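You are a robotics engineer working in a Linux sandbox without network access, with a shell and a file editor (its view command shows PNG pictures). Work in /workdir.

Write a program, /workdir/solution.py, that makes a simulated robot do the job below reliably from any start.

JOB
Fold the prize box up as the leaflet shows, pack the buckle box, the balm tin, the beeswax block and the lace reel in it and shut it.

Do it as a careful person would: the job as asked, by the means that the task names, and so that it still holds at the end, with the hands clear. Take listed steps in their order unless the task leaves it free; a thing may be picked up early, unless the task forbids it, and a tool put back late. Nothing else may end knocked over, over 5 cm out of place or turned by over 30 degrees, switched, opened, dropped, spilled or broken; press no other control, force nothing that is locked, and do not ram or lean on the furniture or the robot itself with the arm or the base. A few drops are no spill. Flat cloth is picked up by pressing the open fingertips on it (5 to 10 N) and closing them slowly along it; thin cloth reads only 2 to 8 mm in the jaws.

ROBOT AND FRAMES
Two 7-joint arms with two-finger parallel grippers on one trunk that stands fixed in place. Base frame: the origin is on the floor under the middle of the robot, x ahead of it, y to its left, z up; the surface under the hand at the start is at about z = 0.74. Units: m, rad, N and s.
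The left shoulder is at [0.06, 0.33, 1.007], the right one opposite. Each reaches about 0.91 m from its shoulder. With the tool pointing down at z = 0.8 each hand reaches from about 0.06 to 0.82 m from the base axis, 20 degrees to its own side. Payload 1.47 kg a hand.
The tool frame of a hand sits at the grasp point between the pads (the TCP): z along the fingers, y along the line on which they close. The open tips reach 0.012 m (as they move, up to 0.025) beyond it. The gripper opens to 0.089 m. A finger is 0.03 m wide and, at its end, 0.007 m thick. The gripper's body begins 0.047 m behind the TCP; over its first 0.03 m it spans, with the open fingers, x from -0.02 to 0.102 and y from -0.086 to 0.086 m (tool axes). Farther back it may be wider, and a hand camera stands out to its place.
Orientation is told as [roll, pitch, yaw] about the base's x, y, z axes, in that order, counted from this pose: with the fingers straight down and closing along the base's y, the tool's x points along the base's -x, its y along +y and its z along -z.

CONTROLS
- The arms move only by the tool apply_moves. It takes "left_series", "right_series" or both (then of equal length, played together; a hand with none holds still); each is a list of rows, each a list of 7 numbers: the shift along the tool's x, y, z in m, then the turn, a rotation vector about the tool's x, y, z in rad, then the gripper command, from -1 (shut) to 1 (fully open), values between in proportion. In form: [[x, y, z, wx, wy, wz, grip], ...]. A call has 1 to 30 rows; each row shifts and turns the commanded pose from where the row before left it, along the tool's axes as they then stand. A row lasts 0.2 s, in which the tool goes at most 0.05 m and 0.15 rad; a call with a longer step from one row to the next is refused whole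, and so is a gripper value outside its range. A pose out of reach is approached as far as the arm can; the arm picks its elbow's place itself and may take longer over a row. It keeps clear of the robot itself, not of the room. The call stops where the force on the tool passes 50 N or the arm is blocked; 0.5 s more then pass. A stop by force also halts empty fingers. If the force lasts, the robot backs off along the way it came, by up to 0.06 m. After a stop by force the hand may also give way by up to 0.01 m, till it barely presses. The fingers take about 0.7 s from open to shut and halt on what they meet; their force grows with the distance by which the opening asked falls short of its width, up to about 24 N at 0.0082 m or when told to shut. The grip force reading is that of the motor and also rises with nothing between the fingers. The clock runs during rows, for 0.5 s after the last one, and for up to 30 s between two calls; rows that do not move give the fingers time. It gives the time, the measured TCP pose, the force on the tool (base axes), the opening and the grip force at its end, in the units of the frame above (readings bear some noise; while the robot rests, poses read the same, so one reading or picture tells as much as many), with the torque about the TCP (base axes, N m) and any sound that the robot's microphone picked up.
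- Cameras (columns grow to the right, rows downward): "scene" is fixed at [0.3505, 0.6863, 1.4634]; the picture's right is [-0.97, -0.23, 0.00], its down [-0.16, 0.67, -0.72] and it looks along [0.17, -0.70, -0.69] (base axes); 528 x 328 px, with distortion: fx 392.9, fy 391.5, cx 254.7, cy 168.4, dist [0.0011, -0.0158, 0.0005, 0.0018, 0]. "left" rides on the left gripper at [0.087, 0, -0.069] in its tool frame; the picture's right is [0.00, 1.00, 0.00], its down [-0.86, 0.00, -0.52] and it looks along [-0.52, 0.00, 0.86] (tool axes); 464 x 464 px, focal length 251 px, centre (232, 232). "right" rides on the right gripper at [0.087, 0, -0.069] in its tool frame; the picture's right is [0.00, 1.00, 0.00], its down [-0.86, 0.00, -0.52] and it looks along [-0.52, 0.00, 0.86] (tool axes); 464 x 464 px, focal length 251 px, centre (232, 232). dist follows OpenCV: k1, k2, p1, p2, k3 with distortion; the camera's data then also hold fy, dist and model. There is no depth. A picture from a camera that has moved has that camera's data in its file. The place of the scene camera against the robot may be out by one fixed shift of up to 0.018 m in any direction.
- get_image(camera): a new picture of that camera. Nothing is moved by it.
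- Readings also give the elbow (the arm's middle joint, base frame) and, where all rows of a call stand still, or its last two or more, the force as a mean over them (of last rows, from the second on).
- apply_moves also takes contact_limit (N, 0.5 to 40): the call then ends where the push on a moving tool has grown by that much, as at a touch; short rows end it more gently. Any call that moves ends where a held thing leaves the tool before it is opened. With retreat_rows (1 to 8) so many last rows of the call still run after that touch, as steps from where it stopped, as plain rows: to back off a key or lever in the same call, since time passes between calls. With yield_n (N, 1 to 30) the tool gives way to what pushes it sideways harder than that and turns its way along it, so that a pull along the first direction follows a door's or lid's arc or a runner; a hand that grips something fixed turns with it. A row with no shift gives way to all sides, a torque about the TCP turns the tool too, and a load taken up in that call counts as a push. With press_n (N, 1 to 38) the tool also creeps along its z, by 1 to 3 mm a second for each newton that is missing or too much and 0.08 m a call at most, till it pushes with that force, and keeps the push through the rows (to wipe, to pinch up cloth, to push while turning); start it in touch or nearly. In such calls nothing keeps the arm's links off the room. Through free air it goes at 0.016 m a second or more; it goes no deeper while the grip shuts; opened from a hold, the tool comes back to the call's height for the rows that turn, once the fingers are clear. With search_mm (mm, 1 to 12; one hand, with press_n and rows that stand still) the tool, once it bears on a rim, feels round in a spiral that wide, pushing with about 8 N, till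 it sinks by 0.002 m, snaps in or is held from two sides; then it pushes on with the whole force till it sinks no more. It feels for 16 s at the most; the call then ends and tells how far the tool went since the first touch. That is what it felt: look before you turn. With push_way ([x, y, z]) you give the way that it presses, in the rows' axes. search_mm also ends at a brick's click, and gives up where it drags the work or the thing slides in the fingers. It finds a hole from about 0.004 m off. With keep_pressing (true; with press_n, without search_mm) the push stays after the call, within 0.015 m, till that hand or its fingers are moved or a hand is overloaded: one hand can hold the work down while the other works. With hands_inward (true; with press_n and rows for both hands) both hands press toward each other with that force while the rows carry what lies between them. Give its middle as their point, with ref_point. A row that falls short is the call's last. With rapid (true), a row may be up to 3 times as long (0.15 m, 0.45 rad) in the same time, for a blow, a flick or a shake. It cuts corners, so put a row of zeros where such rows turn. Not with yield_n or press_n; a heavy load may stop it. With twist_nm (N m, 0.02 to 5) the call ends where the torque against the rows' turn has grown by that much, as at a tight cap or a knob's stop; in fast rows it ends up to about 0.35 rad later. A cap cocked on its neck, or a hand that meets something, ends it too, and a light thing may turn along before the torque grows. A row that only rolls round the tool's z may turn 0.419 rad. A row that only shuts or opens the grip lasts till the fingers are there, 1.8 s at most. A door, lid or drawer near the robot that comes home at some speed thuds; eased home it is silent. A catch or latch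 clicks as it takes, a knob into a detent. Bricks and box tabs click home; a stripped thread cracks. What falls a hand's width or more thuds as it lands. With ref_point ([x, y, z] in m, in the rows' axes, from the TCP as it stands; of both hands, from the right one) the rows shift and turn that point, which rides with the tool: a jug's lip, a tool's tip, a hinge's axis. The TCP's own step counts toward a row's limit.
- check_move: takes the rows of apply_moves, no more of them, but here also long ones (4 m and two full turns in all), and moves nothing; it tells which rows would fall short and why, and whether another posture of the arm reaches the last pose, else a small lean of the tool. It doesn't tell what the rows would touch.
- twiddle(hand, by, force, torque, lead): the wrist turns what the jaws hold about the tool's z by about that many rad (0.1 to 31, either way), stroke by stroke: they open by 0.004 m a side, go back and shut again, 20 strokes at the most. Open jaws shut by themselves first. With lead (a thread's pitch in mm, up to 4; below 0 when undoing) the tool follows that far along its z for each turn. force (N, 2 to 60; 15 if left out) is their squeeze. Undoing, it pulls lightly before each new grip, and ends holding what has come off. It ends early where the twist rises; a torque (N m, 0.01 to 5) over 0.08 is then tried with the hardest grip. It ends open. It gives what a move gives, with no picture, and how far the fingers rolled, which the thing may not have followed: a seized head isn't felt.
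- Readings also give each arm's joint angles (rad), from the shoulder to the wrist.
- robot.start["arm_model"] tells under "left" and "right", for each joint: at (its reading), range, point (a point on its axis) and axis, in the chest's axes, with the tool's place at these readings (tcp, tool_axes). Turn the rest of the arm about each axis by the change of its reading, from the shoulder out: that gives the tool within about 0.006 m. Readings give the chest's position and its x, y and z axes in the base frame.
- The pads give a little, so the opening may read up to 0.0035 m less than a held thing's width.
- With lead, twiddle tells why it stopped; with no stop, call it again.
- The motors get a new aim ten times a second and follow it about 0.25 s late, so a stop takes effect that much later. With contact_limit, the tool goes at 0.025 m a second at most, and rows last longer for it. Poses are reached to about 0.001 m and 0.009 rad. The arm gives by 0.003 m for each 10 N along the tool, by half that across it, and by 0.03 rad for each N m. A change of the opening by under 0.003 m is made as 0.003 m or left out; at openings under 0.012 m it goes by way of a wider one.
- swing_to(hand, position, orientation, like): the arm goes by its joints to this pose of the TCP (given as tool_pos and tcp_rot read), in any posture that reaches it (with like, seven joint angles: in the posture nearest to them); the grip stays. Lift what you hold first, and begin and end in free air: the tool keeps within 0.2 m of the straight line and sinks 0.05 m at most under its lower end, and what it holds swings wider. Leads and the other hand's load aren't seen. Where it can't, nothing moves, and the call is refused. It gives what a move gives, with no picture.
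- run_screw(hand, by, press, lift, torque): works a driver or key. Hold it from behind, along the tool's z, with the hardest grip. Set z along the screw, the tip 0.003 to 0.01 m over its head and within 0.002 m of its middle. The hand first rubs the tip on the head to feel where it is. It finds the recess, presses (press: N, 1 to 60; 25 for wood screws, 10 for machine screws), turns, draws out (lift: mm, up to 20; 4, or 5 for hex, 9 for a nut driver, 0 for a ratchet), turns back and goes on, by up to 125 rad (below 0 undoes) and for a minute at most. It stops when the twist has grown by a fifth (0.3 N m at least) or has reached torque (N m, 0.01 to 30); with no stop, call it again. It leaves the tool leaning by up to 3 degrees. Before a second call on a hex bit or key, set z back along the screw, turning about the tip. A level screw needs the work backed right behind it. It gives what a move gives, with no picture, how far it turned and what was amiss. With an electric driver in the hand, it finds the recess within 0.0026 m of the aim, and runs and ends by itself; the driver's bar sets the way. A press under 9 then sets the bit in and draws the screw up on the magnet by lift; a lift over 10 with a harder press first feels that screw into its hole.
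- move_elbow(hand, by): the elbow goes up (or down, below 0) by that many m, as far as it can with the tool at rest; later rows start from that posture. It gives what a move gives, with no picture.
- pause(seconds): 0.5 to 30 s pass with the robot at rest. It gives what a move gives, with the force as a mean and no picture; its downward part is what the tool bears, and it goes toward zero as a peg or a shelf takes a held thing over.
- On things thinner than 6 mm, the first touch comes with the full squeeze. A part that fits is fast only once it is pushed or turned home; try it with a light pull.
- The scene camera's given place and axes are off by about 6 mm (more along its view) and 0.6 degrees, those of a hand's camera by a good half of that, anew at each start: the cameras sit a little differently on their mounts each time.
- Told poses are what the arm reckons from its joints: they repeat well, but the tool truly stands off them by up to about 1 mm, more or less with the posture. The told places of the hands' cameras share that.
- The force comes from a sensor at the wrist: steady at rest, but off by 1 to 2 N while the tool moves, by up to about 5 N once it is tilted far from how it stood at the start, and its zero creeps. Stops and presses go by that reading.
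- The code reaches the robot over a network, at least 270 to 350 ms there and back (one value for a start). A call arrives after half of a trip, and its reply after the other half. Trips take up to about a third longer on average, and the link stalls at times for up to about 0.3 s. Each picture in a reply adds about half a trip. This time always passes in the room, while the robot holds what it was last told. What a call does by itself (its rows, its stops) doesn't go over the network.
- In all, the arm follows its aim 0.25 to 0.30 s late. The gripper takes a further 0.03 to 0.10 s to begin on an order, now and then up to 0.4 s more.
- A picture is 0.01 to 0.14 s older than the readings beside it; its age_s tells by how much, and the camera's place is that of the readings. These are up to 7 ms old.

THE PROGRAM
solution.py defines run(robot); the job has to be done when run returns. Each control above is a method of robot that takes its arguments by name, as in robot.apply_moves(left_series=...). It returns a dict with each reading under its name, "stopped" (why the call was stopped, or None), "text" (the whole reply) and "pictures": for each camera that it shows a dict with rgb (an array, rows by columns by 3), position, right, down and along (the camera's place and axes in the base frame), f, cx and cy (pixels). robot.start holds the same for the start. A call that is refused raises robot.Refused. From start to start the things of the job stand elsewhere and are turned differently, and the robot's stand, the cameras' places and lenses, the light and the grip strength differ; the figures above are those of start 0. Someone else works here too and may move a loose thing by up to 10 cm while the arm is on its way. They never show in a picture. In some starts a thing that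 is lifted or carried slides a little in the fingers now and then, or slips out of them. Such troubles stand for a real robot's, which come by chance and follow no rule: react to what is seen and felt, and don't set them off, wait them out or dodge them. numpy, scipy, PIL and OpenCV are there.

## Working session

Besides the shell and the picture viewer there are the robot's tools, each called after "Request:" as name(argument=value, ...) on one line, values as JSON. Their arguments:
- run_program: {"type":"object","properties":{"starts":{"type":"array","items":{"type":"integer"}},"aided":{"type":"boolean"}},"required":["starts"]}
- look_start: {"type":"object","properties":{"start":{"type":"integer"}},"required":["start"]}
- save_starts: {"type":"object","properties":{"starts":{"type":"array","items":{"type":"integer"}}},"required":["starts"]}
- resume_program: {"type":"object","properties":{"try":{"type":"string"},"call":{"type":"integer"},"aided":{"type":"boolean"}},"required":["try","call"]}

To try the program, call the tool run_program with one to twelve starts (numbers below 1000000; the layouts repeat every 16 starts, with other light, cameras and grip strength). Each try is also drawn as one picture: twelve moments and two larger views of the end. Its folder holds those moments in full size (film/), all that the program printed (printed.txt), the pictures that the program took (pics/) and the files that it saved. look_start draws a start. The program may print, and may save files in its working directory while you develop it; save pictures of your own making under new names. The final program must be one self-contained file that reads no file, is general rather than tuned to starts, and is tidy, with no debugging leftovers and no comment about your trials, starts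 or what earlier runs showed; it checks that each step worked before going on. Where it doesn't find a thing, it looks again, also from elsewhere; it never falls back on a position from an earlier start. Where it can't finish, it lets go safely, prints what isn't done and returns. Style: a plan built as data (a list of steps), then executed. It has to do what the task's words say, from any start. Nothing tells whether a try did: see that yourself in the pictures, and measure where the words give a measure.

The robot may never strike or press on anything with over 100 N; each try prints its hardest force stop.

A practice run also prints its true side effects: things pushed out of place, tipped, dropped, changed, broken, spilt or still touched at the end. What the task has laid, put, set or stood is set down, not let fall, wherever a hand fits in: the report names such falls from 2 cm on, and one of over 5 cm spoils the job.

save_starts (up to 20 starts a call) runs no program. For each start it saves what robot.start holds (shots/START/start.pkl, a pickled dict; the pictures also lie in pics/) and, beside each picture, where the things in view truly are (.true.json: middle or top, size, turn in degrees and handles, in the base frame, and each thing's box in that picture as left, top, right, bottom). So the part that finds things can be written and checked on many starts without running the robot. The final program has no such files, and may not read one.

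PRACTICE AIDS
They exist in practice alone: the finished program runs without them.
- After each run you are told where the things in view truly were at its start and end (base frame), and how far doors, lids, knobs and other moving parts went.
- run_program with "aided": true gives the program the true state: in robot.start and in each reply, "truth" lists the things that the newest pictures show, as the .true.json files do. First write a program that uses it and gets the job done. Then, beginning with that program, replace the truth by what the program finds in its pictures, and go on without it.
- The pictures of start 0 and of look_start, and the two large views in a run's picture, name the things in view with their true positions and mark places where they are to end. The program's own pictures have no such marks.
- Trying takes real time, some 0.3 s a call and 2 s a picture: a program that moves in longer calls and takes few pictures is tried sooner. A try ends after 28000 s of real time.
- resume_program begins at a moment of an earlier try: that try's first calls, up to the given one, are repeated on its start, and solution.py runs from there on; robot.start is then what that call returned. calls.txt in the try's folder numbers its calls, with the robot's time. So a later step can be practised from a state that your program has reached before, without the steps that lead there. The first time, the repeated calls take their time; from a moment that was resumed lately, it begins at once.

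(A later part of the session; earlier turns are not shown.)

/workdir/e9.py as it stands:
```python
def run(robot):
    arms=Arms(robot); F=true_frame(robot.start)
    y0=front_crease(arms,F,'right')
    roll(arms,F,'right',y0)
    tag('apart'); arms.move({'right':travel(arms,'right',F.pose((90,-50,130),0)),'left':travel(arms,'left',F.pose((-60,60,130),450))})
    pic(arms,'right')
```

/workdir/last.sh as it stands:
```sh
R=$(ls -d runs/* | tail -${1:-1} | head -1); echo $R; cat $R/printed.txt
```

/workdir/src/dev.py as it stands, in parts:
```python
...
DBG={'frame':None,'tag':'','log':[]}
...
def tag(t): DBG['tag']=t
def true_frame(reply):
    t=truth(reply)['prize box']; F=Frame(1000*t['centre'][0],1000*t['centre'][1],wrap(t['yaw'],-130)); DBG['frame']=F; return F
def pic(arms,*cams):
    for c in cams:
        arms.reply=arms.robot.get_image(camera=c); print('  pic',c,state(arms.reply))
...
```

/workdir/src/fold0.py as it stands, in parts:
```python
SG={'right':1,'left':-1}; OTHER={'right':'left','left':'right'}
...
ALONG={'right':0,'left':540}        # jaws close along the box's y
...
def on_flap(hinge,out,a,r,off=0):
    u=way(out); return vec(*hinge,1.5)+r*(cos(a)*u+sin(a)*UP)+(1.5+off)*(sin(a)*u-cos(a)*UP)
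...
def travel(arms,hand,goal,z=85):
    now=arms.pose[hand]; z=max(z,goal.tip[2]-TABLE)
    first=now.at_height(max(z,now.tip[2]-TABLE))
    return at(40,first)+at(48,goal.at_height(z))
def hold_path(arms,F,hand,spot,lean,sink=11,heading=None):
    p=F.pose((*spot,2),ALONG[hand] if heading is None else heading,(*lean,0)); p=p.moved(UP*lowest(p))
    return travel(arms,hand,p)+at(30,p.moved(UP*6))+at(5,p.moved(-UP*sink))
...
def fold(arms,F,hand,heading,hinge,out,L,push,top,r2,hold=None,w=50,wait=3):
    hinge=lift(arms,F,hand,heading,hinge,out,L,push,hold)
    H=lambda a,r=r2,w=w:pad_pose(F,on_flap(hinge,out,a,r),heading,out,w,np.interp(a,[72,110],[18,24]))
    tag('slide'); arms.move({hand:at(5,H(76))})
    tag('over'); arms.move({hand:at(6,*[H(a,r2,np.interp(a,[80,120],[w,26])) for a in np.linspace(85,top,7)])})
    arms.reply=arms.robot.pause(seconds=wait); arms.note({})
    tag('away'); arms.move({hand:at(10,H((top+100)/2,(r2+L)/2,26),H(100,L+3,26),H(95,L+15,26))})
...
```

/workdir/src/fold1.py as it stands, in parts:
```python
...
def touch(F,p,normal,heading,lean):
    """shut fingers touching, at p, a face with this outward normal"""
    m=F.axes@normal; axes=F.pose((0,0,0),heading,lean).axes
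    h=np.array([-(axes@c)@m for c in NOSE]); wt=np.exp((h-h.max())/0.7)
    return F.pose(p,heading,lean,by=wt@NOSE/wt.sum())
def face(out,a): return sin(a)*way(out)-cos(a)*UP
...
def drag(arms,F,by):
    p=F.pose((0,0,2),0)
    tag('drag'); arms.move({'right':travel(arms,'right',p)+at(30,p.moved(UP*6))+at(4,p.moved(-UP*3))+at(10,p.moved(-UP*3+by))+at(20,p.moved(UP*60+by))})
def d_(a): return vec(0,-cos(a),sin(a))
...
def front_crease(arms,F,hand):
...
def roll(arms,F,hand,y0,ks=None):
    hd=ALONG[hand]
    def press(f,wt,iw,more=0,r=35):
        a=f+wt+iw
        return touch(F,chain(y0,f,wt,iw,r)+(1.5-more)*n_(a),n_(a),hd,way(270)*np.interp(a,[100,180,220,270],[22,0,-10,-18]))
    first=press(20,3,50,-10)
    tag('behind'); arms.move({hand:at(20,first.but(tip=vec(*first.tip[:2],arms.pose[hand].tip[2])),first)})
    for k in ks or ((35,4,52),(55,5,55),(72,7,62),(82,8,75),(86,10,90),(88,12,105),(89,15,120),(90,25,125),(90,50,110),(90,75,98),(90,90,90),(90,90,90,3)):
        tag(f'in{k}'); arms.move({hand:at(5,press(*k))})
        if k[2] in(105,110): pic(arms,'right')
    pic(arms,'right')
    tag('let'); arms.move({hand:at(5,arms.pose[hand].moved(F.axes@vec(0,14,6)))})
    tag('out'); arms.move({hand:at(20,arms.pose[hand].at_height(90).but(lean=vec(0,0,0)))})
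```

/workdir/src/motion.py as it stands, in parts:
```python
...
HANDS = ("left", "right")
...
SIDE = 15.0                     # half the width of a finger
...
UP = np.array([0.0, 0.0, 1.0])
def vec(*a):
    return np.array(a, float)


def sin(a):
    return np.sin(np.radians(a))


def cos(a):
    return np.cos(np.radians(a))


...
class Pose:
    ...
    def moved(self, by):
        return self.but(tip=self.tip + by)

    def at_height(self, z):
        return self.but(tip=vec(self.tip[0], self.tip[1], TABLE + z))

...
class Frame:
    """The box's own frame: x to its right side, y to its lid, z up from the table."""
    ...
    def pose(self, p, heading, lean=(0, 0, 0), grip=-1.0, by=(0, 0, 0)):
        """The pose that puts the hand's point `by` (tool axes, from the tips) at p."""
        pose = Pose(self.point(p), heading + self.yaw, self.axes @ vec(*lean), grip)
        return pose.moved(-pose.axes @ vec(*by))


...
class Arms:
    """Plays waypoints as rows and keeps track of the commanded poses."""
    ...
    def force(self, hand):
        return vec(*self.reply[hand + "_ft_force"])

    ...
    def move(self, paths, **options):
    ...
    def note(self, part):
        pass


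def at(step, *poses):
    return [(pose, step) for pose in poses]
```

```bash
cd /workdir; python3 - <<'E'
s=open('src/fold1.py').read()
s=s.replace("((35,4,52),(55,5,55),(72,7,62),(82,8,75),(86,10,90),(88,12,105),(89,15,120),(90,25,125),(90,50,110),(90,75,98),(90,90,90),(90,90,90,3))",
"((35,4,55),(44,8,72),(47,12,88),(51,13,100),(58,14,106),(68,14,109),(76,15,113),(82,16,122),(86,20,130),(89,30,131),(90,50,120),(90,72,104),(90,90,90),(90,90,90,3))")
s=s.replace("if k[2] in(105,110): pic(arms,'right')","if k[2] in(106,122): pic(arms,'right')")
s=s.replace("tag(f'in{k}'); arms.move({hand:at(5,press(*k))})","tag(f'in{k}'); arms.move({hand:at(5,press(*k))})\n        if np.linalg.norm(arms.force(hand))>32: break")
open('src/fold1.py','w').write(s)
E
cat > e10.py <<'E'
def run(robot):
    arms=Arms(robot); F=Frame(371,-126,-90); DBG['frame']=F
    arms.pose['left']=hold_path(arms,F,'left',(0,48),(0,31),14,450)[-1][0]
    roll(arms,F,'right',-77)
E
cat runs/021_start11/calls.txt | tail -22 | cut -c1-150; head -8 runs/021_start11/printed.txt; cat src/motion.py src/dev.py src/fold0.py src/fold1.py e9.py > solution.py; python3 -c "import solution"
```

```text
45 111.2 s get_image
46 115.1 s apply_moves
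47 116.8 s apply_moves
48 118.1 s apply_moves
49 123.4 s apply_moves
50 126.3 s apply_moves
51 127.8 s apply_moves
52 129.3 s apply_moves
53 131.1 s apply_moves
54 133.9 s pause
55 136.9 s apply_moves
56 138.4 s apply_moves
57 140.9 s apply_moves
58 143.2 s apply_moves
59 145.7 s apply_moves
60 148.0 s apply_moves
61 149.9 s apply_moves
62 151.9 s apply_moves
63 153.4 s apply_moves
64 153.8 s get_image
65 155.5 s apply_moves
66 156.8 s apply_moves
approach t=115.1 L(1.7,48.9,9.6) e14.0/0.2 lF(-8.8,-5.6,25.3) R(-0.3,-158.6,-1.9) e0.8/0.3 w56 box(2,1,1) 0/0 RS=75 LS=75 RFE=63 LFE=65 RBE=69 LBE=67 
edge t=116.8 L(1.6,49.1,9.6) e15.1/0.8 lF(-2.0,-1.7,21.8) R(-0.4,-149.1,-1.7) e0.5/0.2 w56 box(2,1,1) 0/0 
edge t=118.1 L(1.8,49.1,9.6) e15.2/0.9 lF(-1.8,-1.4,21.6) R(-0.1,-147.8,-3.0) e2.8/0.4 w57 rF(-0.5,-6.1,0.3) box(2,1,1) 0/0 IW=-2 
   edge at -2.4 preload 3.1 z -3.0
lift t=123.4 lF(0.4,0.7,19.9) R(-0.7,-86.4,90.7) e0.8/0.4 w56 rF(0.4,-1.7,-1.0) box(2,2,1) 0/0 RS=68 LS=69 RFE=74 LFE=75 FW=57 WT=10 IW=8 
slide t=126.3 lF(0.1,0.5,20.6) R(-0.1,-103.5,76.1) e0.6/0.3 w14 rF(-0.3,-1.2,-0.5) box(2,2,1) 0/0 RFE=76 LFE=77 FW=61 WT=7 IW=5 
pinch t=127.8 lF(-0.1,0.4,20.7) R(-0.7,-108.1,75.0) e0.8/0.4 rF(0.9,0.6,-0.3) box(2,2,2) 0/0 FW=58 WT=9 IW=9 
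crease(32, 14, 48) t=129.3 lF(-0.3,0.3,20.6) R(-0.3,-116.9,60.2) e1.1/0.3 rF(1.8,-1.7,4.0) box(2,2,1) 0/0 RFE=63 LFE=65 FW=35 WT=15 IW=43 
```

Request:
resume_program(try="runs/016_start11", call=45, aided=true)

```text
start 11: the program ran to its end; ended at 162 s after 26 calls; force stops 0; side effects: none; picture: runs/022_start11/film.png
truly, at the start (base frame, m): prize box middle [0.411, -0.125, 0.741], turned -90.0 degrees; buckle box middle [0.55, 0.165, 0.762], turned -147.0 degrees; prize box inside top [0.412, -0.125, 0.743], turned -90.0 degrees; balm tin middle [0.491, 0.258, 0.762], turned -147.0 degrees; beeswax block middle [0.406, 0.204, 0.761], turned -147.0 degrees; lace reel middle [0.466, 0.111, 0.762], turned -147.0 degrees; prize box back wall middle [0.512, -0.124, 0.741], turned to -0.0 degrees (shut 90.0, open 0.0); prize box left back ear middle [0.511, -0.008, 0.741], turned to 0.0 degrees (shut 90.0, open 0.0); prize box left side middle [0.41, -0.009, 0.741], turned to 0.0 degrees (shut 90.0, open 0.0); prize box lid middle [0.608, -0.124, 0.741], turned to 0.0 degrees (shut 90.0, open 0.0); prize box right back ear middle [0.512, -0.24, 0.741], turned to 0.0 degrees (shut 90.0, open 0.0); prize box right side middle [0.411, -0.241, 0.741], turned to 0.0 degrees (shut 90.0, open 0.0); prize box left lid wing middle [0.611, -0.018, 0.741], turned to 0.0 degrees (shut 90.0, open 0.0); prize box front wall middle [0.309, -0.125, 0.741], turned to -0.0 degrees (shut 90.0, open 0.0); prize box right lid wing middle [0.611, -0.23, 0.741], turned to 0.0 degrees (shut 90.0, open 0.0); small prize board middle [0.481, 0.18, 0.746], turned -147.0 degrees
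truly, at the end (base frame, m): prize box middle [0.372, -0.126, 0.742], turned -90.0 degrees; buckle box middle [0.55, 0.165, 0.762], turned -147.0 degrees; prize box inside top [0.374, -0.126, 0.743], turned -90.0 degrees; beeswax block middle [0.406, 0.204, 0.761], turned -147.0 degrees; lace reel middle [0.466, 0.111, 0.762], turned -147.0 degrees; prize box right front ear middle [0.293, -0.194, 0.771], turned to 78.1 degrees (shut 90.0, open 0.0); prize box left back ear middle [0.456, -0.054, 0.771], turned to 67.3 degrees (shut 90.0, open 0.0); prize box inner wall middle [0.267, -0.126, 0.809], turned to 52.3 degrees (shut 90.0, open 0.0); prize box right side middle [0.372, -0.222, 0.766], turned to 78.2 degrees (shut 90.0, open 0.0); prize box left side middle [0.372, -0.029, 0.766], turned to 78.2 degrees (shut 90.0, open 0.0); prize box wall top middle [0.263, -0.126, 0.783], turned to 0.9 degrees (shut 90.0, open 0.0); prize box front wall middle [0.28, -0.126, 0.761], turned to 51.4 degrees (shut 90.0, open 0.0); prize box back wall middle [0.473, -0.126, 0.742], turned to 0.0 degrees (shut 90.0, open 0.0); prize box right back ear middle [0.455, -0.197, 0.771], turned to 69.3 degrees (shut 90.0, open 0.0); prize box left front ear middle [0.293, -0.057, 0.771], turned to 78.2 degrees (shut 90.0, open 0.0); prize box left lid wing middle [0.572, -0.02, 0.742], turned to 0.0 degrees (shut 90.0, open 0.0)
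truly, parts that move: prize box back wall turns from 90 (shut) to 0 (open) degrees: -0 at the start, -0 to 0.2 on the way, 0 at the end; prize box left back ear turns from 90 (shut) to 0 (open) degrees: 0 at the start, 0 to 67.5 on the way, 67.3 at the end; prize box left side turns from 90 (shut) to 0 (open) degrees: 0 at the start, 0 to 82.2 on the way, 78.2 at the end; prize box lid turns from 90 (shut) to 0 (open) degrees: 0 at the start, 0 to 0 on the way, 0 at the end; prize box right back ear turns from 90 (shut) to 0 (open) degrees: 0 at the start, 0 to 69.5 on the way, 69.3 at the end; prize box right side turns from 90 (shut) to 0 (open) degrees: 0 at the start, 0 to 82.3 on the way, 78.2 at the end; prize box left lid wing turns from 90 (shut) to 0 (open) degrees: 0 at the start, 0 to 0 on the way, 0 at the end; prize box front wall turns from 90 (shut) to 0 (open) degrees: -0 at the start, -0 to 94.7 on the way, 51.4 at the end
 e15.2/1.0 lF(1.4,-0.1,20.5) R(0.0,-148.0,-2.6) e2.6/0.4 w57 rF(-0.3,-5.2,-0.4) box(2,1,1) 0/0 
edge t=119.2 L(1.6,49.3,9.6) e15.2/1.0 lF(1.3,-0.0,20.4) R(-0.1,-147.4,-3.3) e3.2/0.5 w58 rF(-0.2,-6.3,0.3) box(2,1,1) 0/0 
   edge at -2.6 preload 3.6 z -3.0
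lift t=124.5 lF(0.3,0.8,20.7) R(-0.5,-86.7,90.6) e0.9/0.2 w56 rF(0.9,-2.0,0.7) box(2,2,1) 0/0 RS=68 LS=69 RFE=74 LFE=75 FW=57 WT=10 IW=9 
slide t=127.4 lF(0.3,0.7,20.5) R(-1.0,-103.6,76.3) e1.2/0.2 w14 rF(-0.4,-1.1,-1.2) box(2,2,1) 0/0 RFE=76 LFE=77 FW=61 WT=6 IW=5 
pinch t=128.9 lF(0.3,0.6,20.6) R(-0.8,-107.7,75.2) e1.0/0.4 rF(-1.4,1.4,-0.2) box(2,2,2) 0/0 FW=59 WT=8 IW=9 
crease(32, 14, 48) t=130.4 lF(0.3,0.4,20.8) R(-0.7,-117.1,60.5) e1.4/0.4 rF(2.3,-0.7,3.6) box(2,2,1) 0/0 RFE=63 LFE=65 FW=35 WT=15 IW=43 
crease(12, 15, 93) t=132.1 lF(0.2,-0.0,21.2) R(-0.6,-114.8,38.9) e1.7/0.0 rF(0.9,-2.2,3.7) box(2,2,1) 0/0 FW=15 WT=11 IW=94 
crease(12, 15, 93) t=135.0 lF(0.3,0.5,20.7) rF(0.5,-2.2,3.2) box(2,2,1) 0/0 
ease t=137.9 lF(0.2,0.7,20.6) R(-0.4,-126.5,88.9) e1.1/0.4 w24 box(2,2,1) 0/0 FW=27 WT=1 IW=52 
shut t=139.4 lF(0.1,0.6,20.7) R(-0.5,-126.6,88.9) e1.2/0.5 box(2,2,1) 0/0 
behind t=142.0 lF(0.3,0.2,20.9) R(-0.3,-156.4,39.9) e0.7/0.2 box(2,2,1) 0/0 
in(35, 4, 55) t=144.3 lF(0.1,0.4,20.9) R(-0.5,-127.4,57.6) e0.8/0.2 box(2,2,1) 0/0 FW=37 
in(44, 8, 72) t=146.6 lF(0.0,0.4,20.8) R(-0.5,-101.6,67.4) e0.8/0.2 rF(-0.4,-1.0,1.0) box(2,2,1) 0/0 RFE=70 LFE=70 FW=50 WT=4 IW=66 
in(47, 12, 88) t=148.3 lF(0.5,0.5,20.3) R(-0.6,-88.3,63.3) e1.3/0.4 rF(0.2,-2.1,3.8) box(2,2,1) 0/0 RFE=74 LFE=74 FW=55 WT=7 IW=83 
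in(51, 13, 100) t=149.9 lF(0.1,0.4,20.8) R(-0.5,-78.6,62.1) e6.0/0.4 rF(5.7,-4.2,15.2) box(2,2,1) 0/0 RFE=85 LFE=85 FW=63 IW=86 
in(58, 14, 106) t=151.4 lF(0.2,0.7,20.4) R(-0.8,-63.8,61.2) e9.8/0.8 rF(7.7,-0.4,20.3) box(2,2,1) 0/0 RS=71 LS=71 RFE=106 LFE=106 FW=77 
  pic right box(2,2,1) 0/0
in(68, 14, 109) t=153.7 lF(0.0,0.5,20.8) R(-1.0,-47.6,56.3) e9.3/0.7 rF(6.7,1.9,17.1) box(2,2,1) 0/0 RS=81 LS=81 RFE=132 LFE=132 FW=94 
in(76, 15, 113) t=155.0 lF(0.2,1.1,20.1) R(-1.5,-45.3,55.1) e13.0/0.2 rF(6.9,-11.6,33.4) box(2,2,1) 0/0 RS=82 LS=82 RFE=136 LFE=135 WT=13 IW=80 
  pic right box(2,2,1) 0/0
let t=157.2 lF(0.1,0.7,20.6) R(-2.9,-31.7,54.0) e6.5/0.3 rF(-0.6,-5.6,14.1) box(2,2,1) 0/0 
out t=158.7 lF(-0.2,0.6,20.8) R(-1.0,-32.7,89.5) e1.5/0.2 box(2,2,1) 0/0 RS=78 LS=78 RFE=78 LFE=78 FW=52 WT=1 IW=52 
apart t=161.4 L(-60.0,59.0,129.8) e1.1/0.3 R(88.5,-50.4,129.6) e1.6/0.1 box(0,1,2) 0/0 
  pic right box(0,1,2) 0/0
```

```bash
cd /workdir; python3 - <<'E'
s=open('src/fold1.py').read()
s=s.replace("((35,4,55),(44,8,72),(47,12,88),(51,13,100),(58,14,106),(68,14,109),(76,15,113),(82,16,122),(86,20,130),(89,30,131),(90,50,120),(90,72,104),(90,90,90),(90,90,90,3))",
"((35,4,55),(50,8,70),(62,10,85),(70,12,98),(76,14,110),(82,16,122),(86,20,130),(89,30,131),(90,50,120),(90,72,104),(90,90,90),(90,90,90,3))")
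s=s.replace("if k[2] in(106,122)","if k[2] in(110,120)")
s+='''
def ear(arms,F,hand,end,top=130,z=14,wait=3):
    sg=SG[hand]; o=vec(sg*(91.5+z*0.22),end*73.2,0)
    def G(a,off=0):
        d=vec(-sg*sin(a),end*cos(a),0); n=vec(sg*cos(a),end*sin(a),0)
        corner=vec(SIDE*np.clip(n[0]*3,-1,1),13*np.clip(n[1]*3,-1,1),0); sup=SIDE*abs(n[0])+13*abs(n[1])
        p=o+36*d+corner; p=p+n*(sup+1.5+off-(p-o)@n)
        return F.pose(p+UP*z,ALONG[hand])
    tag('ear0'); arms.move({hand:travel(arms,hand,G(0,20),70)+at(25,G(0,20))})
    tag('ear'); arms.move({hand:at(12,*[G(a) for a in np.linspace(0,top,13)])})
    arms.reply=arms.robot.pause(seconds=wait); arms.note({})
    tag('back'); arms.move({hand:at(20,*[G(a) for a in (150,130,110,90,72)])+at(30,G(72).at_height(70))})
'''
s=s.replace("p.moved(-UP*3))+at(10,p.moved(-UP*3+by))","p.moved(-UP*5))+at(10,p.moved(-UP*5+by))")
open('src/fold1.py','w').write(s)
E
cat > e8.py <<'E'
def run(robot):
    arms=Arms(robot); F=true_frame(robot.start)
    tag('turn'); arms.move({'right':at(45,F.pose((100,0,200),0)),'left':at(45,F.pose((-170,0,200),540))})
    drag(arms,F,vec(-55,0,0)); pic(arms,'right'); F=true_frame(arms.reply); print(F.origin,F.yaw)
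    arms.move({'right':at(45,F.pose((150,0,120),90))})
    fold(arms,F,'right',90,(91.5,0),0,49,11,142,36,((-20,0),(-22,0)),wait=15)
    tag('apart'); arms.move({h:travel(arms,h,F.pose((SG[h]*130,0,90),hd)) for h,hd in(('right',0),('left',450))})
    fold(arms,F,'left',450,(-91.5,0),180,49,11,142,36,((20,0),(22,0)),wait=15)
    ear(arms,F,'left',-1,178); ear(arms,F,'left',1,178)
    tag('apart'); arms.move({h:travel(arms,h,F.pose((SG[h]*130,0,90),ALONG[h])) for h in HANDS})
    tag('hold'); arms.move({'left':hold_path(arms,F,'left',(-30,0),(-18,0),6)})
    ear(arms,F,'right',1,178); ear(arms,F,'right',-1,178)
    tag('apart'); arms.move({'right':travel(arms,'right',F.pose((30,-150,100),0)),'left':travel(arms,'left',F.pose((-30,50,100),450))})
    pic(arms,'left','right')
E
cat src/motion.py src/dev.py src/fold0.py src/fold1.py e8.py > solution.py; python3 -c "import solution"
```

```text
(no output)
```

Request:
run_program(starts=[11], aided=true)

```text
start 11: the program ran to its end; ended at 157 s after 48 calls; force stops 0; side effects: none; picture: runs/023_start11/film.png
truly, at the start (base frame, m): prize box middle [0.411, -0.125, 0.741], turned -90.0 degrees; buckle box middle [0.55, 0.165, 0.762], turned -147.0 degrees; prize box inside top [0.412, -0.125, 0.743], turned -90.0 degrees; balm tin middle [0.491, 0.258, 0.762], turned -147.0 degrees; beeswax block middle [0.406, 0.204, 0.761], turned -147.0 degrees; lace reel middle [0.466, 0.111, 0.762], turned -147.0 degrees; prize box back wall middle [0.512, -0.124, 0.741], turned to -0.0 degrees (shut 90.0, open 0.0); prize box left back ear middle [0.511, -0.008, 0.741], turned to 0.0 degrees (shut 90.0, open 0.0); prize box left side middle [0.41, -0.009, 0.741], turned to 0.0 degrees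 (shut 90.0, open 0.0); prize box lid middle [0.608, -0.124, 0.741], turned to 0.0 degrees (shut 90.0, open 0.0); prize box right back ear middle [0.512, -0.24, 0.741], turned to 0.0 degrees (shut 90.0, open 0.0); prize box right side middle [0.411, -0.241, 0.741], turned to 0.0 degrees (shut 90.0, open 0.0); prize box left lid wing middle [0.611, -0.018, 0.741], turned to 0.0 degrees (shut 90.0, open 0.0); prize box front wall middle [0.309, -0.125, 0.741], turned to -0.0 degrees (shut 90.0, open 0.0); prize box right lid wing middle [0.611, -0.23, 0.741], turned to 0.0 degrees (shut 90.0, open 0.0); small prize board middle [0.481, 0.18, 0.746], turned -147.0 degrees
truly, at the end (base frame, m): prize box middle [0.369, -0.124, 0.742], turned -90.0 degrees; buckle box middle [0.55, 0.165, 0.762], turned -147.0 degrees; prize box inside top [0.37, -0.124, 0.743], turned -90.0 degrees; balm tin middle [0.491, 0.258, 0.762], turned -147.0 degrees; beeswax block middle [0.406, 0.204, 0.761], turned -147.0 degrees; lace reel middle [0.466, 0.111, 0.762], turned -147.0 degrees; prize box left back ear middle [0.437, -0.05, 0.774], turned to 99.8 degrees (shut 90.0, open 0.0); prize box inner wall middle [0.212, -0.124, 0.742], turned to -0.0 degrees (shut 90.0, open 0.0); prize box wall top middle [0.239, -0.124, 0.742], turned to -0.0 degrees (shut 90.0, open 0.0); prize box right front ear middle [0.3, -0.199, 0.775], turned to 99.8 degrees (shut 90.0, open 0.0); prize box left side middle [0.369, -0.024, 0.765], turned to 69.1 degrees (shut 90.0, open 0.0); prize box front wall middle [0.267, -0.124, 0.742], turned to 0.0 degrees (shut 90.0, open 0.0); prize box back wall middle [0.47, -0.125, 0.742], turned to -0.0 degrees (shut 90.0, open 0.0); prize box right back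 ear middle [0.437, -0.201, 0.775], turned to 99.9 degrees (shut 90.0, open 0.0); prize box left front ear middle [0.3, -0.051, 0.775], turned to 99.7 degrees (shut 90.0, open 0.0); prize box right side middle [0.368, -0.226, 0.764], turned to 66.6 degrees (shut 90.0, open 0.0)
truly, parts that move: prize box back wall turns from 90 (shut) to 0 (open) degrees: -0 at the start, -0 to -0 on the way, -0 at the end; prize box left back ear turns from 90 (shut) to 0 (open) degrees: 0 at the start, -6.9 to 172 on the way, 99.8 at the end; prize box left side turns from 90 (shut) to 0 (open) degrees: 0 at the start, 0 to 137.9 on the way, 69.1 at the end; prize box lid turns from 90 (shut) to 0 (open) degrees: 0 at the start, 0 to 0 on the way, -0 at the end; prize box right back ear turns from 90 (shut) to 0 (open) degrees: 0 at the start, -5.7 to 172 on the way, 99.9 at the end; prize box right side turns from 90 (shut) to 0 (open) degrees: 0 at the start, 0 to 137.3 on the way, 66.6 at the end; prize box left lid wing turns from 90 (shut) to 0 (open) degrees: 0 at the start, 0 to 0 on the way, 0 at the end; prize box front wall turns from 90 (shut) to 0 (open) degrees: -0 at the start, -0 to -0 on the way, 0 at the end
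 0/0 
edge t=62.7 L(-115.1,1.0,-0.4) e5.7/1.0 w52 lF(-10.4,-1.3,7.2) R(20.2,1.2,8.3) e13.2/0.9 rF(1.5,-3.6,33.0) box(-1,1,1) 0/0 
   edge at 0.9 preload 6.7 z -0.9
fold20 t=64.4 L(-113.8,1.0,10.9) e7.2/0.9 w52 lF(-9.5,2.1,-1.1) rF(1.7,-3.9,33.0) box(-1,1,1) 0/0 LS=13 
fold50 t=66.5 L(-102.4,1.1,35.0) e6.5/0.9 w52 lF(-11.0,0.3,4.4) rF(1.8,-3.8,32.6) box(-1,1,1) 0/0 LS=41 
fold72 t=68.5 L(-87.0,1.2,51.3) e4.4/0.7 w52 lF(-8.1,-2.5,8.2) rF(2.0,-3.8,32.9) box(-1,1,1) 0/0 LS=65 
slide t=69.7 L(-79.4,0.6,41.9) e1.5/0.7 w51 lF(-3.1,-0.4,2.3) rF(1.7,-3.4,32.7) box(-1,1,1) 0/0 LS=80 
over t=72.0 L(-54.8,0.5,32.1) e2.5/0.2 w27 lF(-5.3,-1.3,6.2) rF(1.9,-3.9,33.0) box(-1,1,1) 0/0 LS=137 LFE=-4 LBE=-4 
over t=88.0 lF(-4.4,-0.7,5.4) rF(2.3,-3.2,32.7) box(-1,2,1) 0/0 LFE=-7 LBE=-7 
away t=90.1 L(-76.4,-0.2,69.8) e0.6/0.3 w26 rF(1.9,-3.1,32.1) box(-1,2,1) 0/0 LS=82 LFE=-1 LBE=-1 
ear0 t=94.6 L(-130.4,-108.4,13.6) e1.1/0.2 rF(2.0,-3.3,32.6) box(-1,2,1) 0/0 
ear t=99.1 L(-75.2,-37.9,14.4) e1.5/0.3 lF(1.3,-1.1,0.6) rF(1.8,-3.4,32.5) box(-1,2,1) 0/0 LS=70 LFE=172 
ear t=103.0 lF(1.5,-0.2,1.4) rF(1.6,-3.1,32.4) box(-1,2,1) 0/0 
back t=105.7 L(-73.9,-98.6,69.3) e1.2/0.3 rF(2.1,-2.9,32.4) box(-1,2,1) 0/0 LFE=100 
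ear0 t=108.4 L(-130.5,109.5,13.8) e0.6/0.3 rF(1.4,-3.1,32.9) box(-1,2,1) 0/0 
ear t=112.8 L(-75.4,40.1,14.8) e2.0/0.4 lF(1.5,1.1,1.5) rF(1.5,-2.8,31.9) box(-1,2,1) 0/0 LBE=172 
ear t=116.7 lF(1.6,0.5,2.0) rF(1.5,-2.8,32.2) box(-1,2,1) 0/0 
back t=119.4 L(-74.2,99.7,69.9) e0.9/0.3 rF(1.3,-3.0,32.3) box(-1,2,1) 0/0 LBE=100 
apart t=121.5 L(-129.2,0.9,89.1) e1.5/0.3 R(130.0,-0.5,89.5) e0.7/0.6 box(-1,0,2) 0/0 
hold t=124.4 L(-28.7,1.7,6.9) e6.6/0.3 lF(-4.3,-3.6,13.8) box(0,0,1) 0/0 
ear0 t=126.7 lF(-4.0,-3.4,13.5) R(131.4,109.3,12.2) e1.8/0.2 box(0,0,1) 0/0 
ear t=131.2 lF(-2.4,-2.4,12.6) R(76.0,40.0,13.6) e1.5/0.3 rF(-2.3,1.9,1.2) box(1,-0,1) -1/0 RS=66 RBE=172 
ear t=135.1 lF(-2.1,-2.4,12.5) rF(-2.1,1.5,1.1) box(1,-0,1) -1/0 
back t=137.6 lF(-2.2,-2.4,11.9) R(75.6,99.0,69.1) e1.2/0.3 box(1,-0,1) -1/0 RBE=100 
ear0 t=140.3 lF(-2.0,-2.1,12.7) R(131.5,-110.3,11.9) e2.4/0.3 box(1,-0,1) -1/0 
ear t=144.8 lF(-0.6,-1.0,11.2) R(76.5,-38.8,12.9) e1.1/0.3 rF(-2.9,-2.4,1.8) box(2,1,1) 0/0 RFE=172 
ear t=148.7 lF(-0.6,-1.0,11.5) rF(-2.6,-1.5,2.0) box(2,1,1) 0/0 
back t=151.2 lF(-0.6,-1.0,11.0) R(74.7,-99.8,68.0) e2.1/0.3 box(2,1,1) 0/0 RFE=100 
apart t=155.3 L(-29.4,51.1,100.2) e1.2/0.4 R(30.9,-150.6,97.9) e2.4/0.3 box(1,1,2) 0/0 
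  pic left box(1,1,2) 0/0
  pic right box(1,1,2) 0/0
```

```bash
cd /workdir; sh last.sh | cut -c1-190 | grep -v '^edge\|^fold' | head -42
```

```text
runs/023_start11
turn t=6.8 L(-186.6,-0.8,207.2) e1.4/0.2 R(89.5,6.8,202.2) e1.1/0.3 box(0,0,1) 0/0 
turn t=8.2 L(-169.4,0.3,199.0) e1.2/0.2 R(100.3,-0.1,198.8) e1.2/0.3 box(0,0,1) 0/0 
drag t=13.4 R(-0.0,-55.0,60.5) e1.5/0.1 box(-2,-43,2) 0/0 
  pic right box(-2,-43,2) 0/0
[ 368. -123.  740.] -90.0
drag t=17.1 R(150.2,0.2,118.8) e1.2/0.3 box(0,0,2) 0/0 
approach t=20.6 L(-18.6,2.6,7.7) e11.5/0.5 lF(-5.9,-5.3,22.5) R(123.1,-0.3,0.6) e2.0/0.7 w51 rF(1.5,-1.8,8.0) box(1,1,1) 0/0 
   edge at 0.7 preload 6.0 z 0.2
slide t=31.1 lF(-4.8,-2.2,21.6) R(79.6,-0.2,40.1) e2.5/0.3 w53 rF(1.2,1.6,-1.6) box(-1,1,1) 0/0 RS=69 
over t=33.4 lF(-4.9,-1.9,21.2) R(54.7,0.3,31.5) e2.1/0.3 w26 rF(4.5,-1.8,7.5) box(-1,1,1) 0/0 RS=136 RFE=-3 RBE=-3 
over t=49.2 lF(-4.5,-1.7,20.9) rF(3.3,-1.4,6.1) box(-1,1,1) 0/0 RFE=-6 RBE=-6 
away t=51.3 lF(-4.8,-2.1,21.7) R(76.7,-0.2,68.9) e1.6/0.4 w26 box(0,1,1) 0/0 RS=82 RFE=-1 RBE=-1 
apart t=55.6 L(-128.6,0.6,89.6) e1.6/0.3 R(130.4,-0.3,88.3) e1.8/0.1 box(-1,1,2) 0/0 
approach t=58.8 L(-121.7,0.9,0.6) e2.2/0.1 w50 lF(-0.3,0.1,4.3) R(20.1,1.1,8.3) e11.7/0.2 rF(1.9,-12.8,38.4) box(-1,1,1) 0/0 
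   edge at 0.9 preload 6.7 z -0.9
slide t=69.7 L(-79.4,0.6,41.9) e1.5/0.7 w51 lF(-3.1,-0.4,2.3) rF(1.7,-3.4,32.7) box(-1,1,1) 0/0 LS=80 
over t=72.0 L(-54.8,0.5,32.1) e2.5/0.2 w27 lF(-5.3,-1.3,6.2) rF(1.9,-3.9,33.0) box(-1,1,1) 0/0 LS=137 LFE=-4 LBE=-4 
over t=88.0 lF(-4.4,-0.7,5.4) rF(2.3,-3.2,32.7) box(-1,2,1) 0/0 LFE=-7 LBE=-7 
away t=90.1 L(-76.4,-0.2,69.8) e0.6/0.3 w26 rF(1.9,-3.1,32.1) box(-1,2,1) 0/0 LS=82 LFE=-1 LBE=-1 
ear0 t=94.6 L(-130.4,-108.4,13.6) e1.1/0.2 rF(2.0,-3.3,32.6) box(-1,2,1) 0/0 
ear t=99.1 L(-75.2,-37.9,14.4) e1.5/0.3 lF(1.3,-1.1,0.6) rF(1.8,-3.4,32.5) box(-1,2,1) 0/0 LS=70 LFE=172 
ear t=103.0 lF(1.5,-0.2,1.4) rF(1.6,-3.1,32.4) box(-1,2,1) 0/0 
back t=105.7 L(-73.9,-98.6,69.3) e1.2/0.3 rF(2.1,-2.9,32.4) box(-1,2,1) 0/0 LFE=100 
ear0 t=108.4 L(-130.5,109.5,13.8) e0.6/0.3 rF(1.4,-3.1,32.9) box(-1,2,1) 0/0 
ear t=112.8 L(-75.4,40.1,14.8) e2.0/0.4 lF(1.5,1.1,1.5) rF(1.5,-2.8,31.9) box(-1,2,1) 0/0 LBE=172 
ear t=116.7 lF(1.6,0.5,2.0) rF(1.5,-2.8,32.2) box(-1,2,1) 0/0 
back t=119.4 L(-74.2,99.7,69.9) e0.9/0.3 rF(1.3,-3.0,32.3) box(-1,2,1) 0/0 LBE=100 
apart t=121.5 L(-129.2,0.9,89.1) e1.5/0.3 R(130.0,-0.5,89.5) e0.7/0.6 box(-1,0,2) 0/0 
hold t=124.4 L(-28.7,1.7,6.9) e6.6/0.3 lF(-4.3,-3.6,13.8) box(0,0,1) 0/0 
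ear0 t=126.7 lF(-4.0,-3.4,13.5) R(131.4,109.3,12.2) e1.8/0.2 box(0,0,1) 0/0 
ear t=131.2 lF(-2.4,-2.4,12.6) R(76.0,40.0,13.6) e1.5/0.3 rF(-2.3,1.9,1.2) box(1,-0,1) -1/0 RS=66 RBE=172 
ear t=135.1 lF(-2.1,-2.4,12.5) rF(-2.1,1.5,1.1) box(1,-0,1) -1/0 
back t=137.6 lF(-2.2,-2.4,11.9) R(75.6,99.0,69.1) e1.2/0.3 box(1,-0,1) -1/0 RBE=100 
ear0 t=140.3 lF(-2.0,-2.1,12.7) R(131.5,-110.3,11.9) e2.4/0.3 box(1,-0,1) -1/0 
ear t=144.8 lF(-0.6,-1.0,11.2) R(76.5,-38.8,12.9) e1.1/0.3 rF(-2.9,-2.4,1.8) box(2,1,1) 0/0 RFE=172 
ear t=148.7 lF(-0.6,-1.0,11.5) rF(-2.6,-1.5,2.0) box(2,1,1) 0/0 
back t=151.2 lF(-0.6,-1.0,11.0) R(74.7,-99.8,68.0) e2.1/0.3 box(2,1,1) 0/0 RFE=100 
apart t=155.3 L(-29.4,51.1,100.2) e1.2/0.4 R(30.9,-150.6,97.9) e2.4/0.3 box(1,1,2) 0/0 
  pic left box(1,1,2) 0/0
  pic right box(1,1,2) 0/0
```

```bash
cd /workdir; python3 - <<'E'
s=open('src/fold1.py').read()
s=s.replace("((35,4,55),(50,8,70),(62,10,85),(70,12,98),(76,14,110),(82,16,122),(86,20,130),(89,30,131),(90,50,120),(90,72,104),(90,90,90),(90,90,90,3))",
"((55,5,55),(75,7,62),(86,8,72),(90,10,85),(90,12,100),(90,14,116),(90,20,128),(90,32,129),(90,50,120),(90,72,104),(90,90,90),(90,90,90,3))")
s=s.replace("if k[2] in(110,120)","if k[2] in(116,120)")
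s+='''
def square(arms,F,top=91):
    S=lambda h,a,off=0:touch(F,on_flap((SG[h]*91.5,0),90-90*SG[h],a,40,off),face(90-90*SG[h],a),ALONG[h],vec(SG[h]*14,0,0))
    tag('square0'); arms.move({h:travel(arms,h,S(h,60,8),75)+at(25,S(h,60,8)) for h in HANDS})
    tag('square'); arms.move({h:at(6,S(h,75),S(h,top),S(h,top),S(h,top)) for h in HANDS})
    tag('square1'); arms.move({h:at(10,S(h,70,4))+at(25,S(h,70,4).at_height(80)) for h in HANDS})
'''
open('src/fold1.py','w').write(s)
E
cat > e9.py <<'E'
def run(robot):
    arms=Arms(robot); F=true_frame(robot.start)
    square(arms,F); pic(arms,'right'); F=true_frame(arms.reply)
    tag('apart'); arms.move({'right':travel(arms,'right',F.pose((30,-150,100),0)),'left':travel(arms,'left',F.pose((-30,50,100),450))})
    y0=front_crease(arms,F,'right')
    roll(arms,F,'right',y0)
    tag('apart'); arms.move({'right':travel(arms,'right',F.pose((90,-50,130),0)),'left':travel(arms,'left',F.pose((-60,60,130),450))})
    pic(arms,'right')
E
cat src/motion.py src/dev.py src/fold0.py src/fold1.py e9.py > solution.py; python3 -c "import solution"
```

```text
(no output)
```

Request:
resume_program(try="runs/023_start11", call=48, aided=true)

```text
start 11: the program ran to its end; ended at 228 s after 36 calls; force stops 0; side effects: none; picture: runs/024_start11/film.png
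truly, at the start (base frame, m): prize box middle [0.411, -0.125, 0.741], turned -90.0 degrees; buckle box middle [0.55, 0.165, 0.762], turned -147.0 degrees; prize box inside top [0.412, -0.125, 0.743], turned -90.0 degrees; balm tin middle [0.491, 0.258, 0.762], turned -147.0 degrees; beeswax block middle [0.406, 0.204, 0.761], turned -147.0 degrees; lace reel middle [0.466, 0.111, 0.762], turned -147.0 degrees; prize box back wall middle [0.512, -0.124, 0.741], turned to -0.0 degrees (shut 90.0, open 0.0); prize box left back ear middle [0.511, -0.008, 0.741], turned to 0.0 degrees (shut 90.0, open 0.0); prize box left side middle [0.41, -0.009, 0.741], turned to 0.0 degrees (shut 90.0, open 0.0); prize box lid middle [0.608, -0.124, 0.741], turned to 0.0 degrees (shut 90.0, open 0.0); prize box right back ear middle [0.512, -0.24, 0.741], turned to 0.0 degrees (shut 90.0, open 0.0); prize box right side middle [0.411, -0.241, 0.741], turned to 0.0 degrees (shut 90.0, open 0.0); prize box left lid wing middle [0.611, -0.018, 0.741], turned to 0.0 degrees (shut 90.0, open 0.0); prize box front wall middle [0.309, -0.125, 0.741], turned to -0.0 degrees (shut 90.0, open 0.0); prize box right lid wing middle [0.611, -0.23, 0.741], turned to 0.0 degrees (shut 90.0, open 0.0); small prize board middle [0.481, 0.18, 0.746], turned -147.0 degrees
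truly, at the end (base frame, m): prize box middle [0.368, -0.123, 0.742], turned -90.0 degrees; buckle box middle [0.55, 0.165, 0.762], turned -147.0 degrees; prize box inside top [0.369, -0.123, 0.743], turned -90.0 degrees; balm tin middle [0.491, 0.258, 0.762], turned -147.0 degrees; beeswax block middle [0.406, 0.204, 0.761], turned -147.0 degrees; lace reel middle [0.466, 0.111, 0.762], turned -147.0 degrees; prize box left back ear middle [0.436, -0.056, 0.769], turned to 99.7 degrees (shut 90.0, open 0.0); prize box right front ear middle [0.293, -0.189, 0.77], turned to 87.6 degrees (shut 90.0, open 0.0); prize box inner wall middle [0.277, -0.123, 0.8], turned to 78.5 degrees (shut 90.0, open 0.0); prize box right side middle [0.367, -0.218, 0.766], turned to 82.1 degrees (shut 90.0, open 0.0); prize box left side middle [0.368, -0.028, 0.766], turned to 82.5 degrees (shut 90.0, open 0.0); prize box wall top middle [0.259, -0.123, 0.783], turned to 13.9 degrees (shut 90.0, open 0.0); prize box front wall middle [0.276, -0.123, 0.761], turned to 51.7 degrees (shut 90.0, open 0.0); prize box back wall middle [0.469, -0.123, 0.742], turned to 0.0 degrees (shut 90.0, open 0.0); prize box right back ear middle [0.436, -0.191, 0.769], turned to 99.8 degrees (shut 90.0, open 0.0); prize box left front ear middle [0.293, -0.057, 0.77], turned to 87.7 degrees (shut 90.0, open 0.0)
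truly, parts that move: prize box back wall turns from 90 (shut) to 0 (open) degrees: -0 at the start, -0 to 0.2 on the way, 0 at the end; prize box left back ear turns from 90 (shut) to 0 (open) degrees: 0 at the start, -6.9 to 172 on the way, 99.7 at the end; prize box left side turns from 90 (shut) to 0 (open) degrees: 0 at the start, 0 to 137.9 on the way, 82.5 at the end; prize box lid turns from 90 (shut) to 0 (open) degrees: 0 at the start, 0 to 0 on the way, -0 at the end; prize box right back ear turns from 90 (shut) to 0 (open) degrees: 0 at the start, -5.7 to 172 on the way, 99.8 at the end; prize box right side turns from 90 (shut) to 0 (open) degrees: 0 at the start, 0 to 137.3 on the way, 82.1 at the end; prize box left lid wing turns from 90 (shut) to 0 (open) degrees: 0 at the start, 0 to 0 on the way, 0 at the end; prize box front wall turns from 90 (shut) to 0 (open) degrees: -0 at the start, -0.1 to 90.7 on the way, 51.7 at the end
2,1.7,-0.2) box(1,2,2) 0/0 FW=59 WT=9 IW=8 
crease(32, 14, 48) t=187.6 lF(-0.2,0.4,21.5) R(0.1,-116.9,60.8) e1.8/0.4 rF(1.7,-1.7,4.0) box(1,2,1) 0/0 FW=36 WT=16 IW=41 
crease(12, 15, 93) t=189.2 lF(-0.3,0.5,21.5) R(-0.0,-114.8,39.2) e1.5/0.3 rF(1.5,-2.5,4.1) box(1,2,1) 0/0 FW=15 WT=14 IW=91 
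crease(12, 15, 93) t=192.1 lF(-0.3,0.7,21.5) rF(1.4,-2.4,3.6) box(1,2,1) 0/0 
ease t=195.2 lF(-0.3,0.6,21.6) R(-0.7,-126.3,89.5) e0.9/0.4 w24 box(1,2,1) 0/0 FW=29 WT=4 IW=50 
shut t=196.5 lF(-0.4,0.7,21.4) R(-0.9,-126.4,89.5) e1.1/0.4 box(1,2,1) 0/0 
behind t=199.2 lF(-0.1,0.6,21.4) R(-0.5,-155.8,39.2) e0.8/0.3 box(1,2,1) 0/0 
in(55, 5, 55) t=202.8 lF(-0.4,0.8,21.5) R(-0.9,-99.0,74.1) e1.2/0.5 rF(-0.2,-1.1,0.0) box(1,2,1) 0/0 FW=52 WT=6 IW=60 
in(75, 7, 62) t=205.3 lF(-0.3,0.9,21.4) R(-0.6,-66.1,76.4) e0.7/0.4 rF(-0.2,-1.5,0.7) box(1,2,1) 0/0 FW=65 WT=9 IW=72 
in(86, 8, 72) t=207.2 lF(-0.3,0.8,21.5) R(-0.4,-48.4,67.7) e1.2/0.1 rF(-0.0,-1.3,1.4) box(1,2,1) 0/0 FW=73 WT=10 IW=83 
in(90, 10, 85) t=209.1 lF(-0.3,0.8,21.7) R(-0.9,-33.9,56.7) e1.5/0.3 rF(-0.8,-0.9,1.8) box(1,2,1) 0/0 FW=81 IW=90 
in(90, 12, 100) t=210.6 lF(-0.2,0.9,21.4) R(-0.5,-28.9,49.2) e5.8/0.5 rF(2.9,3.5,8.2) box(1,2,1) 0/0 RS=85 LS=84 RFE=107 LFE=104 FW=87 WT=12 IW=93 
in(90, 14, 116) t=212.1 lF(-0.3,0.8,21.6) R(-0.8,-36.7,35.8) e1.8/0.6 rF(0.5,0.3,3.3) box(1,2,1) 0/0 RS=89 LS=88 RFE=91 LFE=90 FW=83 IW=114 
  pic right box(1,2,1) 0/0
in(90, 20, 128) t=214.2 lF(-0.6,0.6,21.8) R(-0.9,-40.1,26.5) e4.5/0.6 rF(0.1,3.1,3.5) box(1,2,1) 0/0 RFE=89 FW=87 IW=126 
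in(90, 32, 129) t=215.5 lF(-0.5,0.6,21.7) R(-0.9,-43.5,17.0) e4.2/0.5 rF(-0.8,3.1,4.4) box(1,2,1) 0/0 FW=90 IW=138 
in(90, 50, 120) t=216.8 lF(-0.5,0.6,21.5) R(-1.2,-44.7,14.9) e7.3/0.6 rF(1.6,6.1,6.4) box(1,2,1) 0/0 WT=17 
  pic right box(1,2,1) 0/0
in(90, 72, 104) t=218.5 lF(-0.7,0.4,21.8) R(-1.3,-45.9,12.7) e8.9/0.6 rF(1.6,8.0,8.7) box(1,2,1) 0/0 LS=90 WT=21 
in(90, 90, 90) t=219.7 lF(-0.7,0.1,22.0) R(-1.8,-46.8,10.8) e10.2/0.9 rF(0.9,7.8,9.5) box(1,2,1) 0/0 WT=26 IW=134 
in(90, 90, 90, 3) t=220.8 lF(-1.0,-0.6,22.4) R(-1.8,-48.8,9.7) e10.5/1.2 rF(0.7,12.0,5.1) box(1,1,1) 0/0 WT=31 IW=133 
  pic right box(1,1,1) 0/0
let t=223.1 lF(-1.0,-0.6,22.4) R(-0.5,-43.7,11.7) e1.0/0.3 rF(-0.3,1.2,2.3) box(1,1,1) 0/0 WT=24 IW=129 
out t=225.0 lF(-1.1,-0.5,22.4) R(-0.2,-44.0,89.8) e0.3/0.1 box(1,1,1) 0/0 RS=82 LS=82 RFE=88 LFE=88 FW=52 WT=14 IW=78 
apart t=227.7 L(-60.2,60.2,129.9) e0.3/0.1 R(89.1,-49.7,130.0) e1.0/0.1 box(-1,0,2) 0/0 
  pic right box(-1,0,2) 0/0
```

```bash
cd /workdir; sh last.sh | cut -c1-190 | head -16
```

```text
runs/024_start11
square0 t=161.0 L(-132.8,-0.6,21.5) e0.6/0.4 R(132.6,0.4,21.8) e0.6/0.3 box(0,0,2) 0/0 RS=67 LS=69 RFE=100 LFE=100 RBE=100 LBE=100 
square t=163.5 L(-106.8,-0.3,38.2) e0.9/0.4 lF(-1.4,0.0,0.1) R(105.9,0.6,38.4) e1.4/0.2 rF(1.1,-0.0,-0.4) box(-0,-1,6) 0/1 RS=92 LS=92 
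square1 t=165.4 L(-123.8,-0.7,80.2) e0.8/0.4 R(123.4,0.4,80.7) e0.8/0.4 box(-0,-1,2) 0/0 RS=82 LS=83 
  pic right box(-0,-1,2) 0/0
apart t=169.7 L(-29.9,49.8,100.7) e0.7/0.4 R(30.2,-149.4,100.0) e0.7/0.5 box(0,0,2) 0/0 
approach t=173.4 L(1.3,49.1,9.8) e14.2/0.2 lF(-9.1,-5.9,25.9) R(-0.8,-157.6,-1.6) e0.8/0.2 w56 box(1,1,1) 0/0 
edge t=175.1 L(1.4,49.1,9.8) e15.2/1.1 lF(-0.6,-0.1,21.6) R(-0.1,-148.9,-1.8) e0.1/0.2 w57 rF(-0.0,-2.1,0.1) box(1,1,1) 0/0 
edge t=176.2 L(1.4,49.2,9.8) e15.3/1.1 lF(-0.6,0.1,21.7) R(-0.1,-147.8,-2.5) e1.6/0.4 w58 rF(0.7,-6.3,0.6) box(1,1,1) 0/0 
   edge at -2.2 preload 2.3 z -3.0
lift t=181.6 lF(-0.2,1.0,21.4) R(-0.5,-86.1,91.3) e0.9/0.2 w57 rF(0.2,-1.8,-0.5) box(1,2,1) 0/0 FW=58 WT=10 IW=8 
slide t=184.5 lF(-0.4,0.9,21.3) R(-0.5,-103.3,76.6) e0.6/0.4 w14 rF(-0.4,-1.0,-1.1) box(1,2,1) 0/0 FW=61 WT=7 IW=5 
pinch t=186.1 lF(-0.3,0.7,21.7) R(-0.4,-108.3,74.6) e0.8/0.6 rF(-1.2,1.7,-0.2) box(1,2,2) 0/0 FW=59 WT=9 IW=8 
crease(32, 14, 48) t=187.6 lF(-0.2,0.4,21.5) R(0.1,-116.9,60.8) e1.8/0.4 rF(1.7,-1.7,4.0) box(1,2,1) 0/0 FW=36 WT=16 IW=41 
crease(12, 15, 93) t=189.2 lF(-0.3,0.5,21.5) R(-0.0,-114.8,39.2) e1.5/0.3 rF(1.5,-2.5,4.1) box(1,2,1) 0/0 FW=15 WT=14 IW=91 
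crease(12, 15, 93) t=192.1 lF(-0.3,0.7,21.5) rF(1.4,-2.4,3.6) box(1,2,1) 0/0 
```

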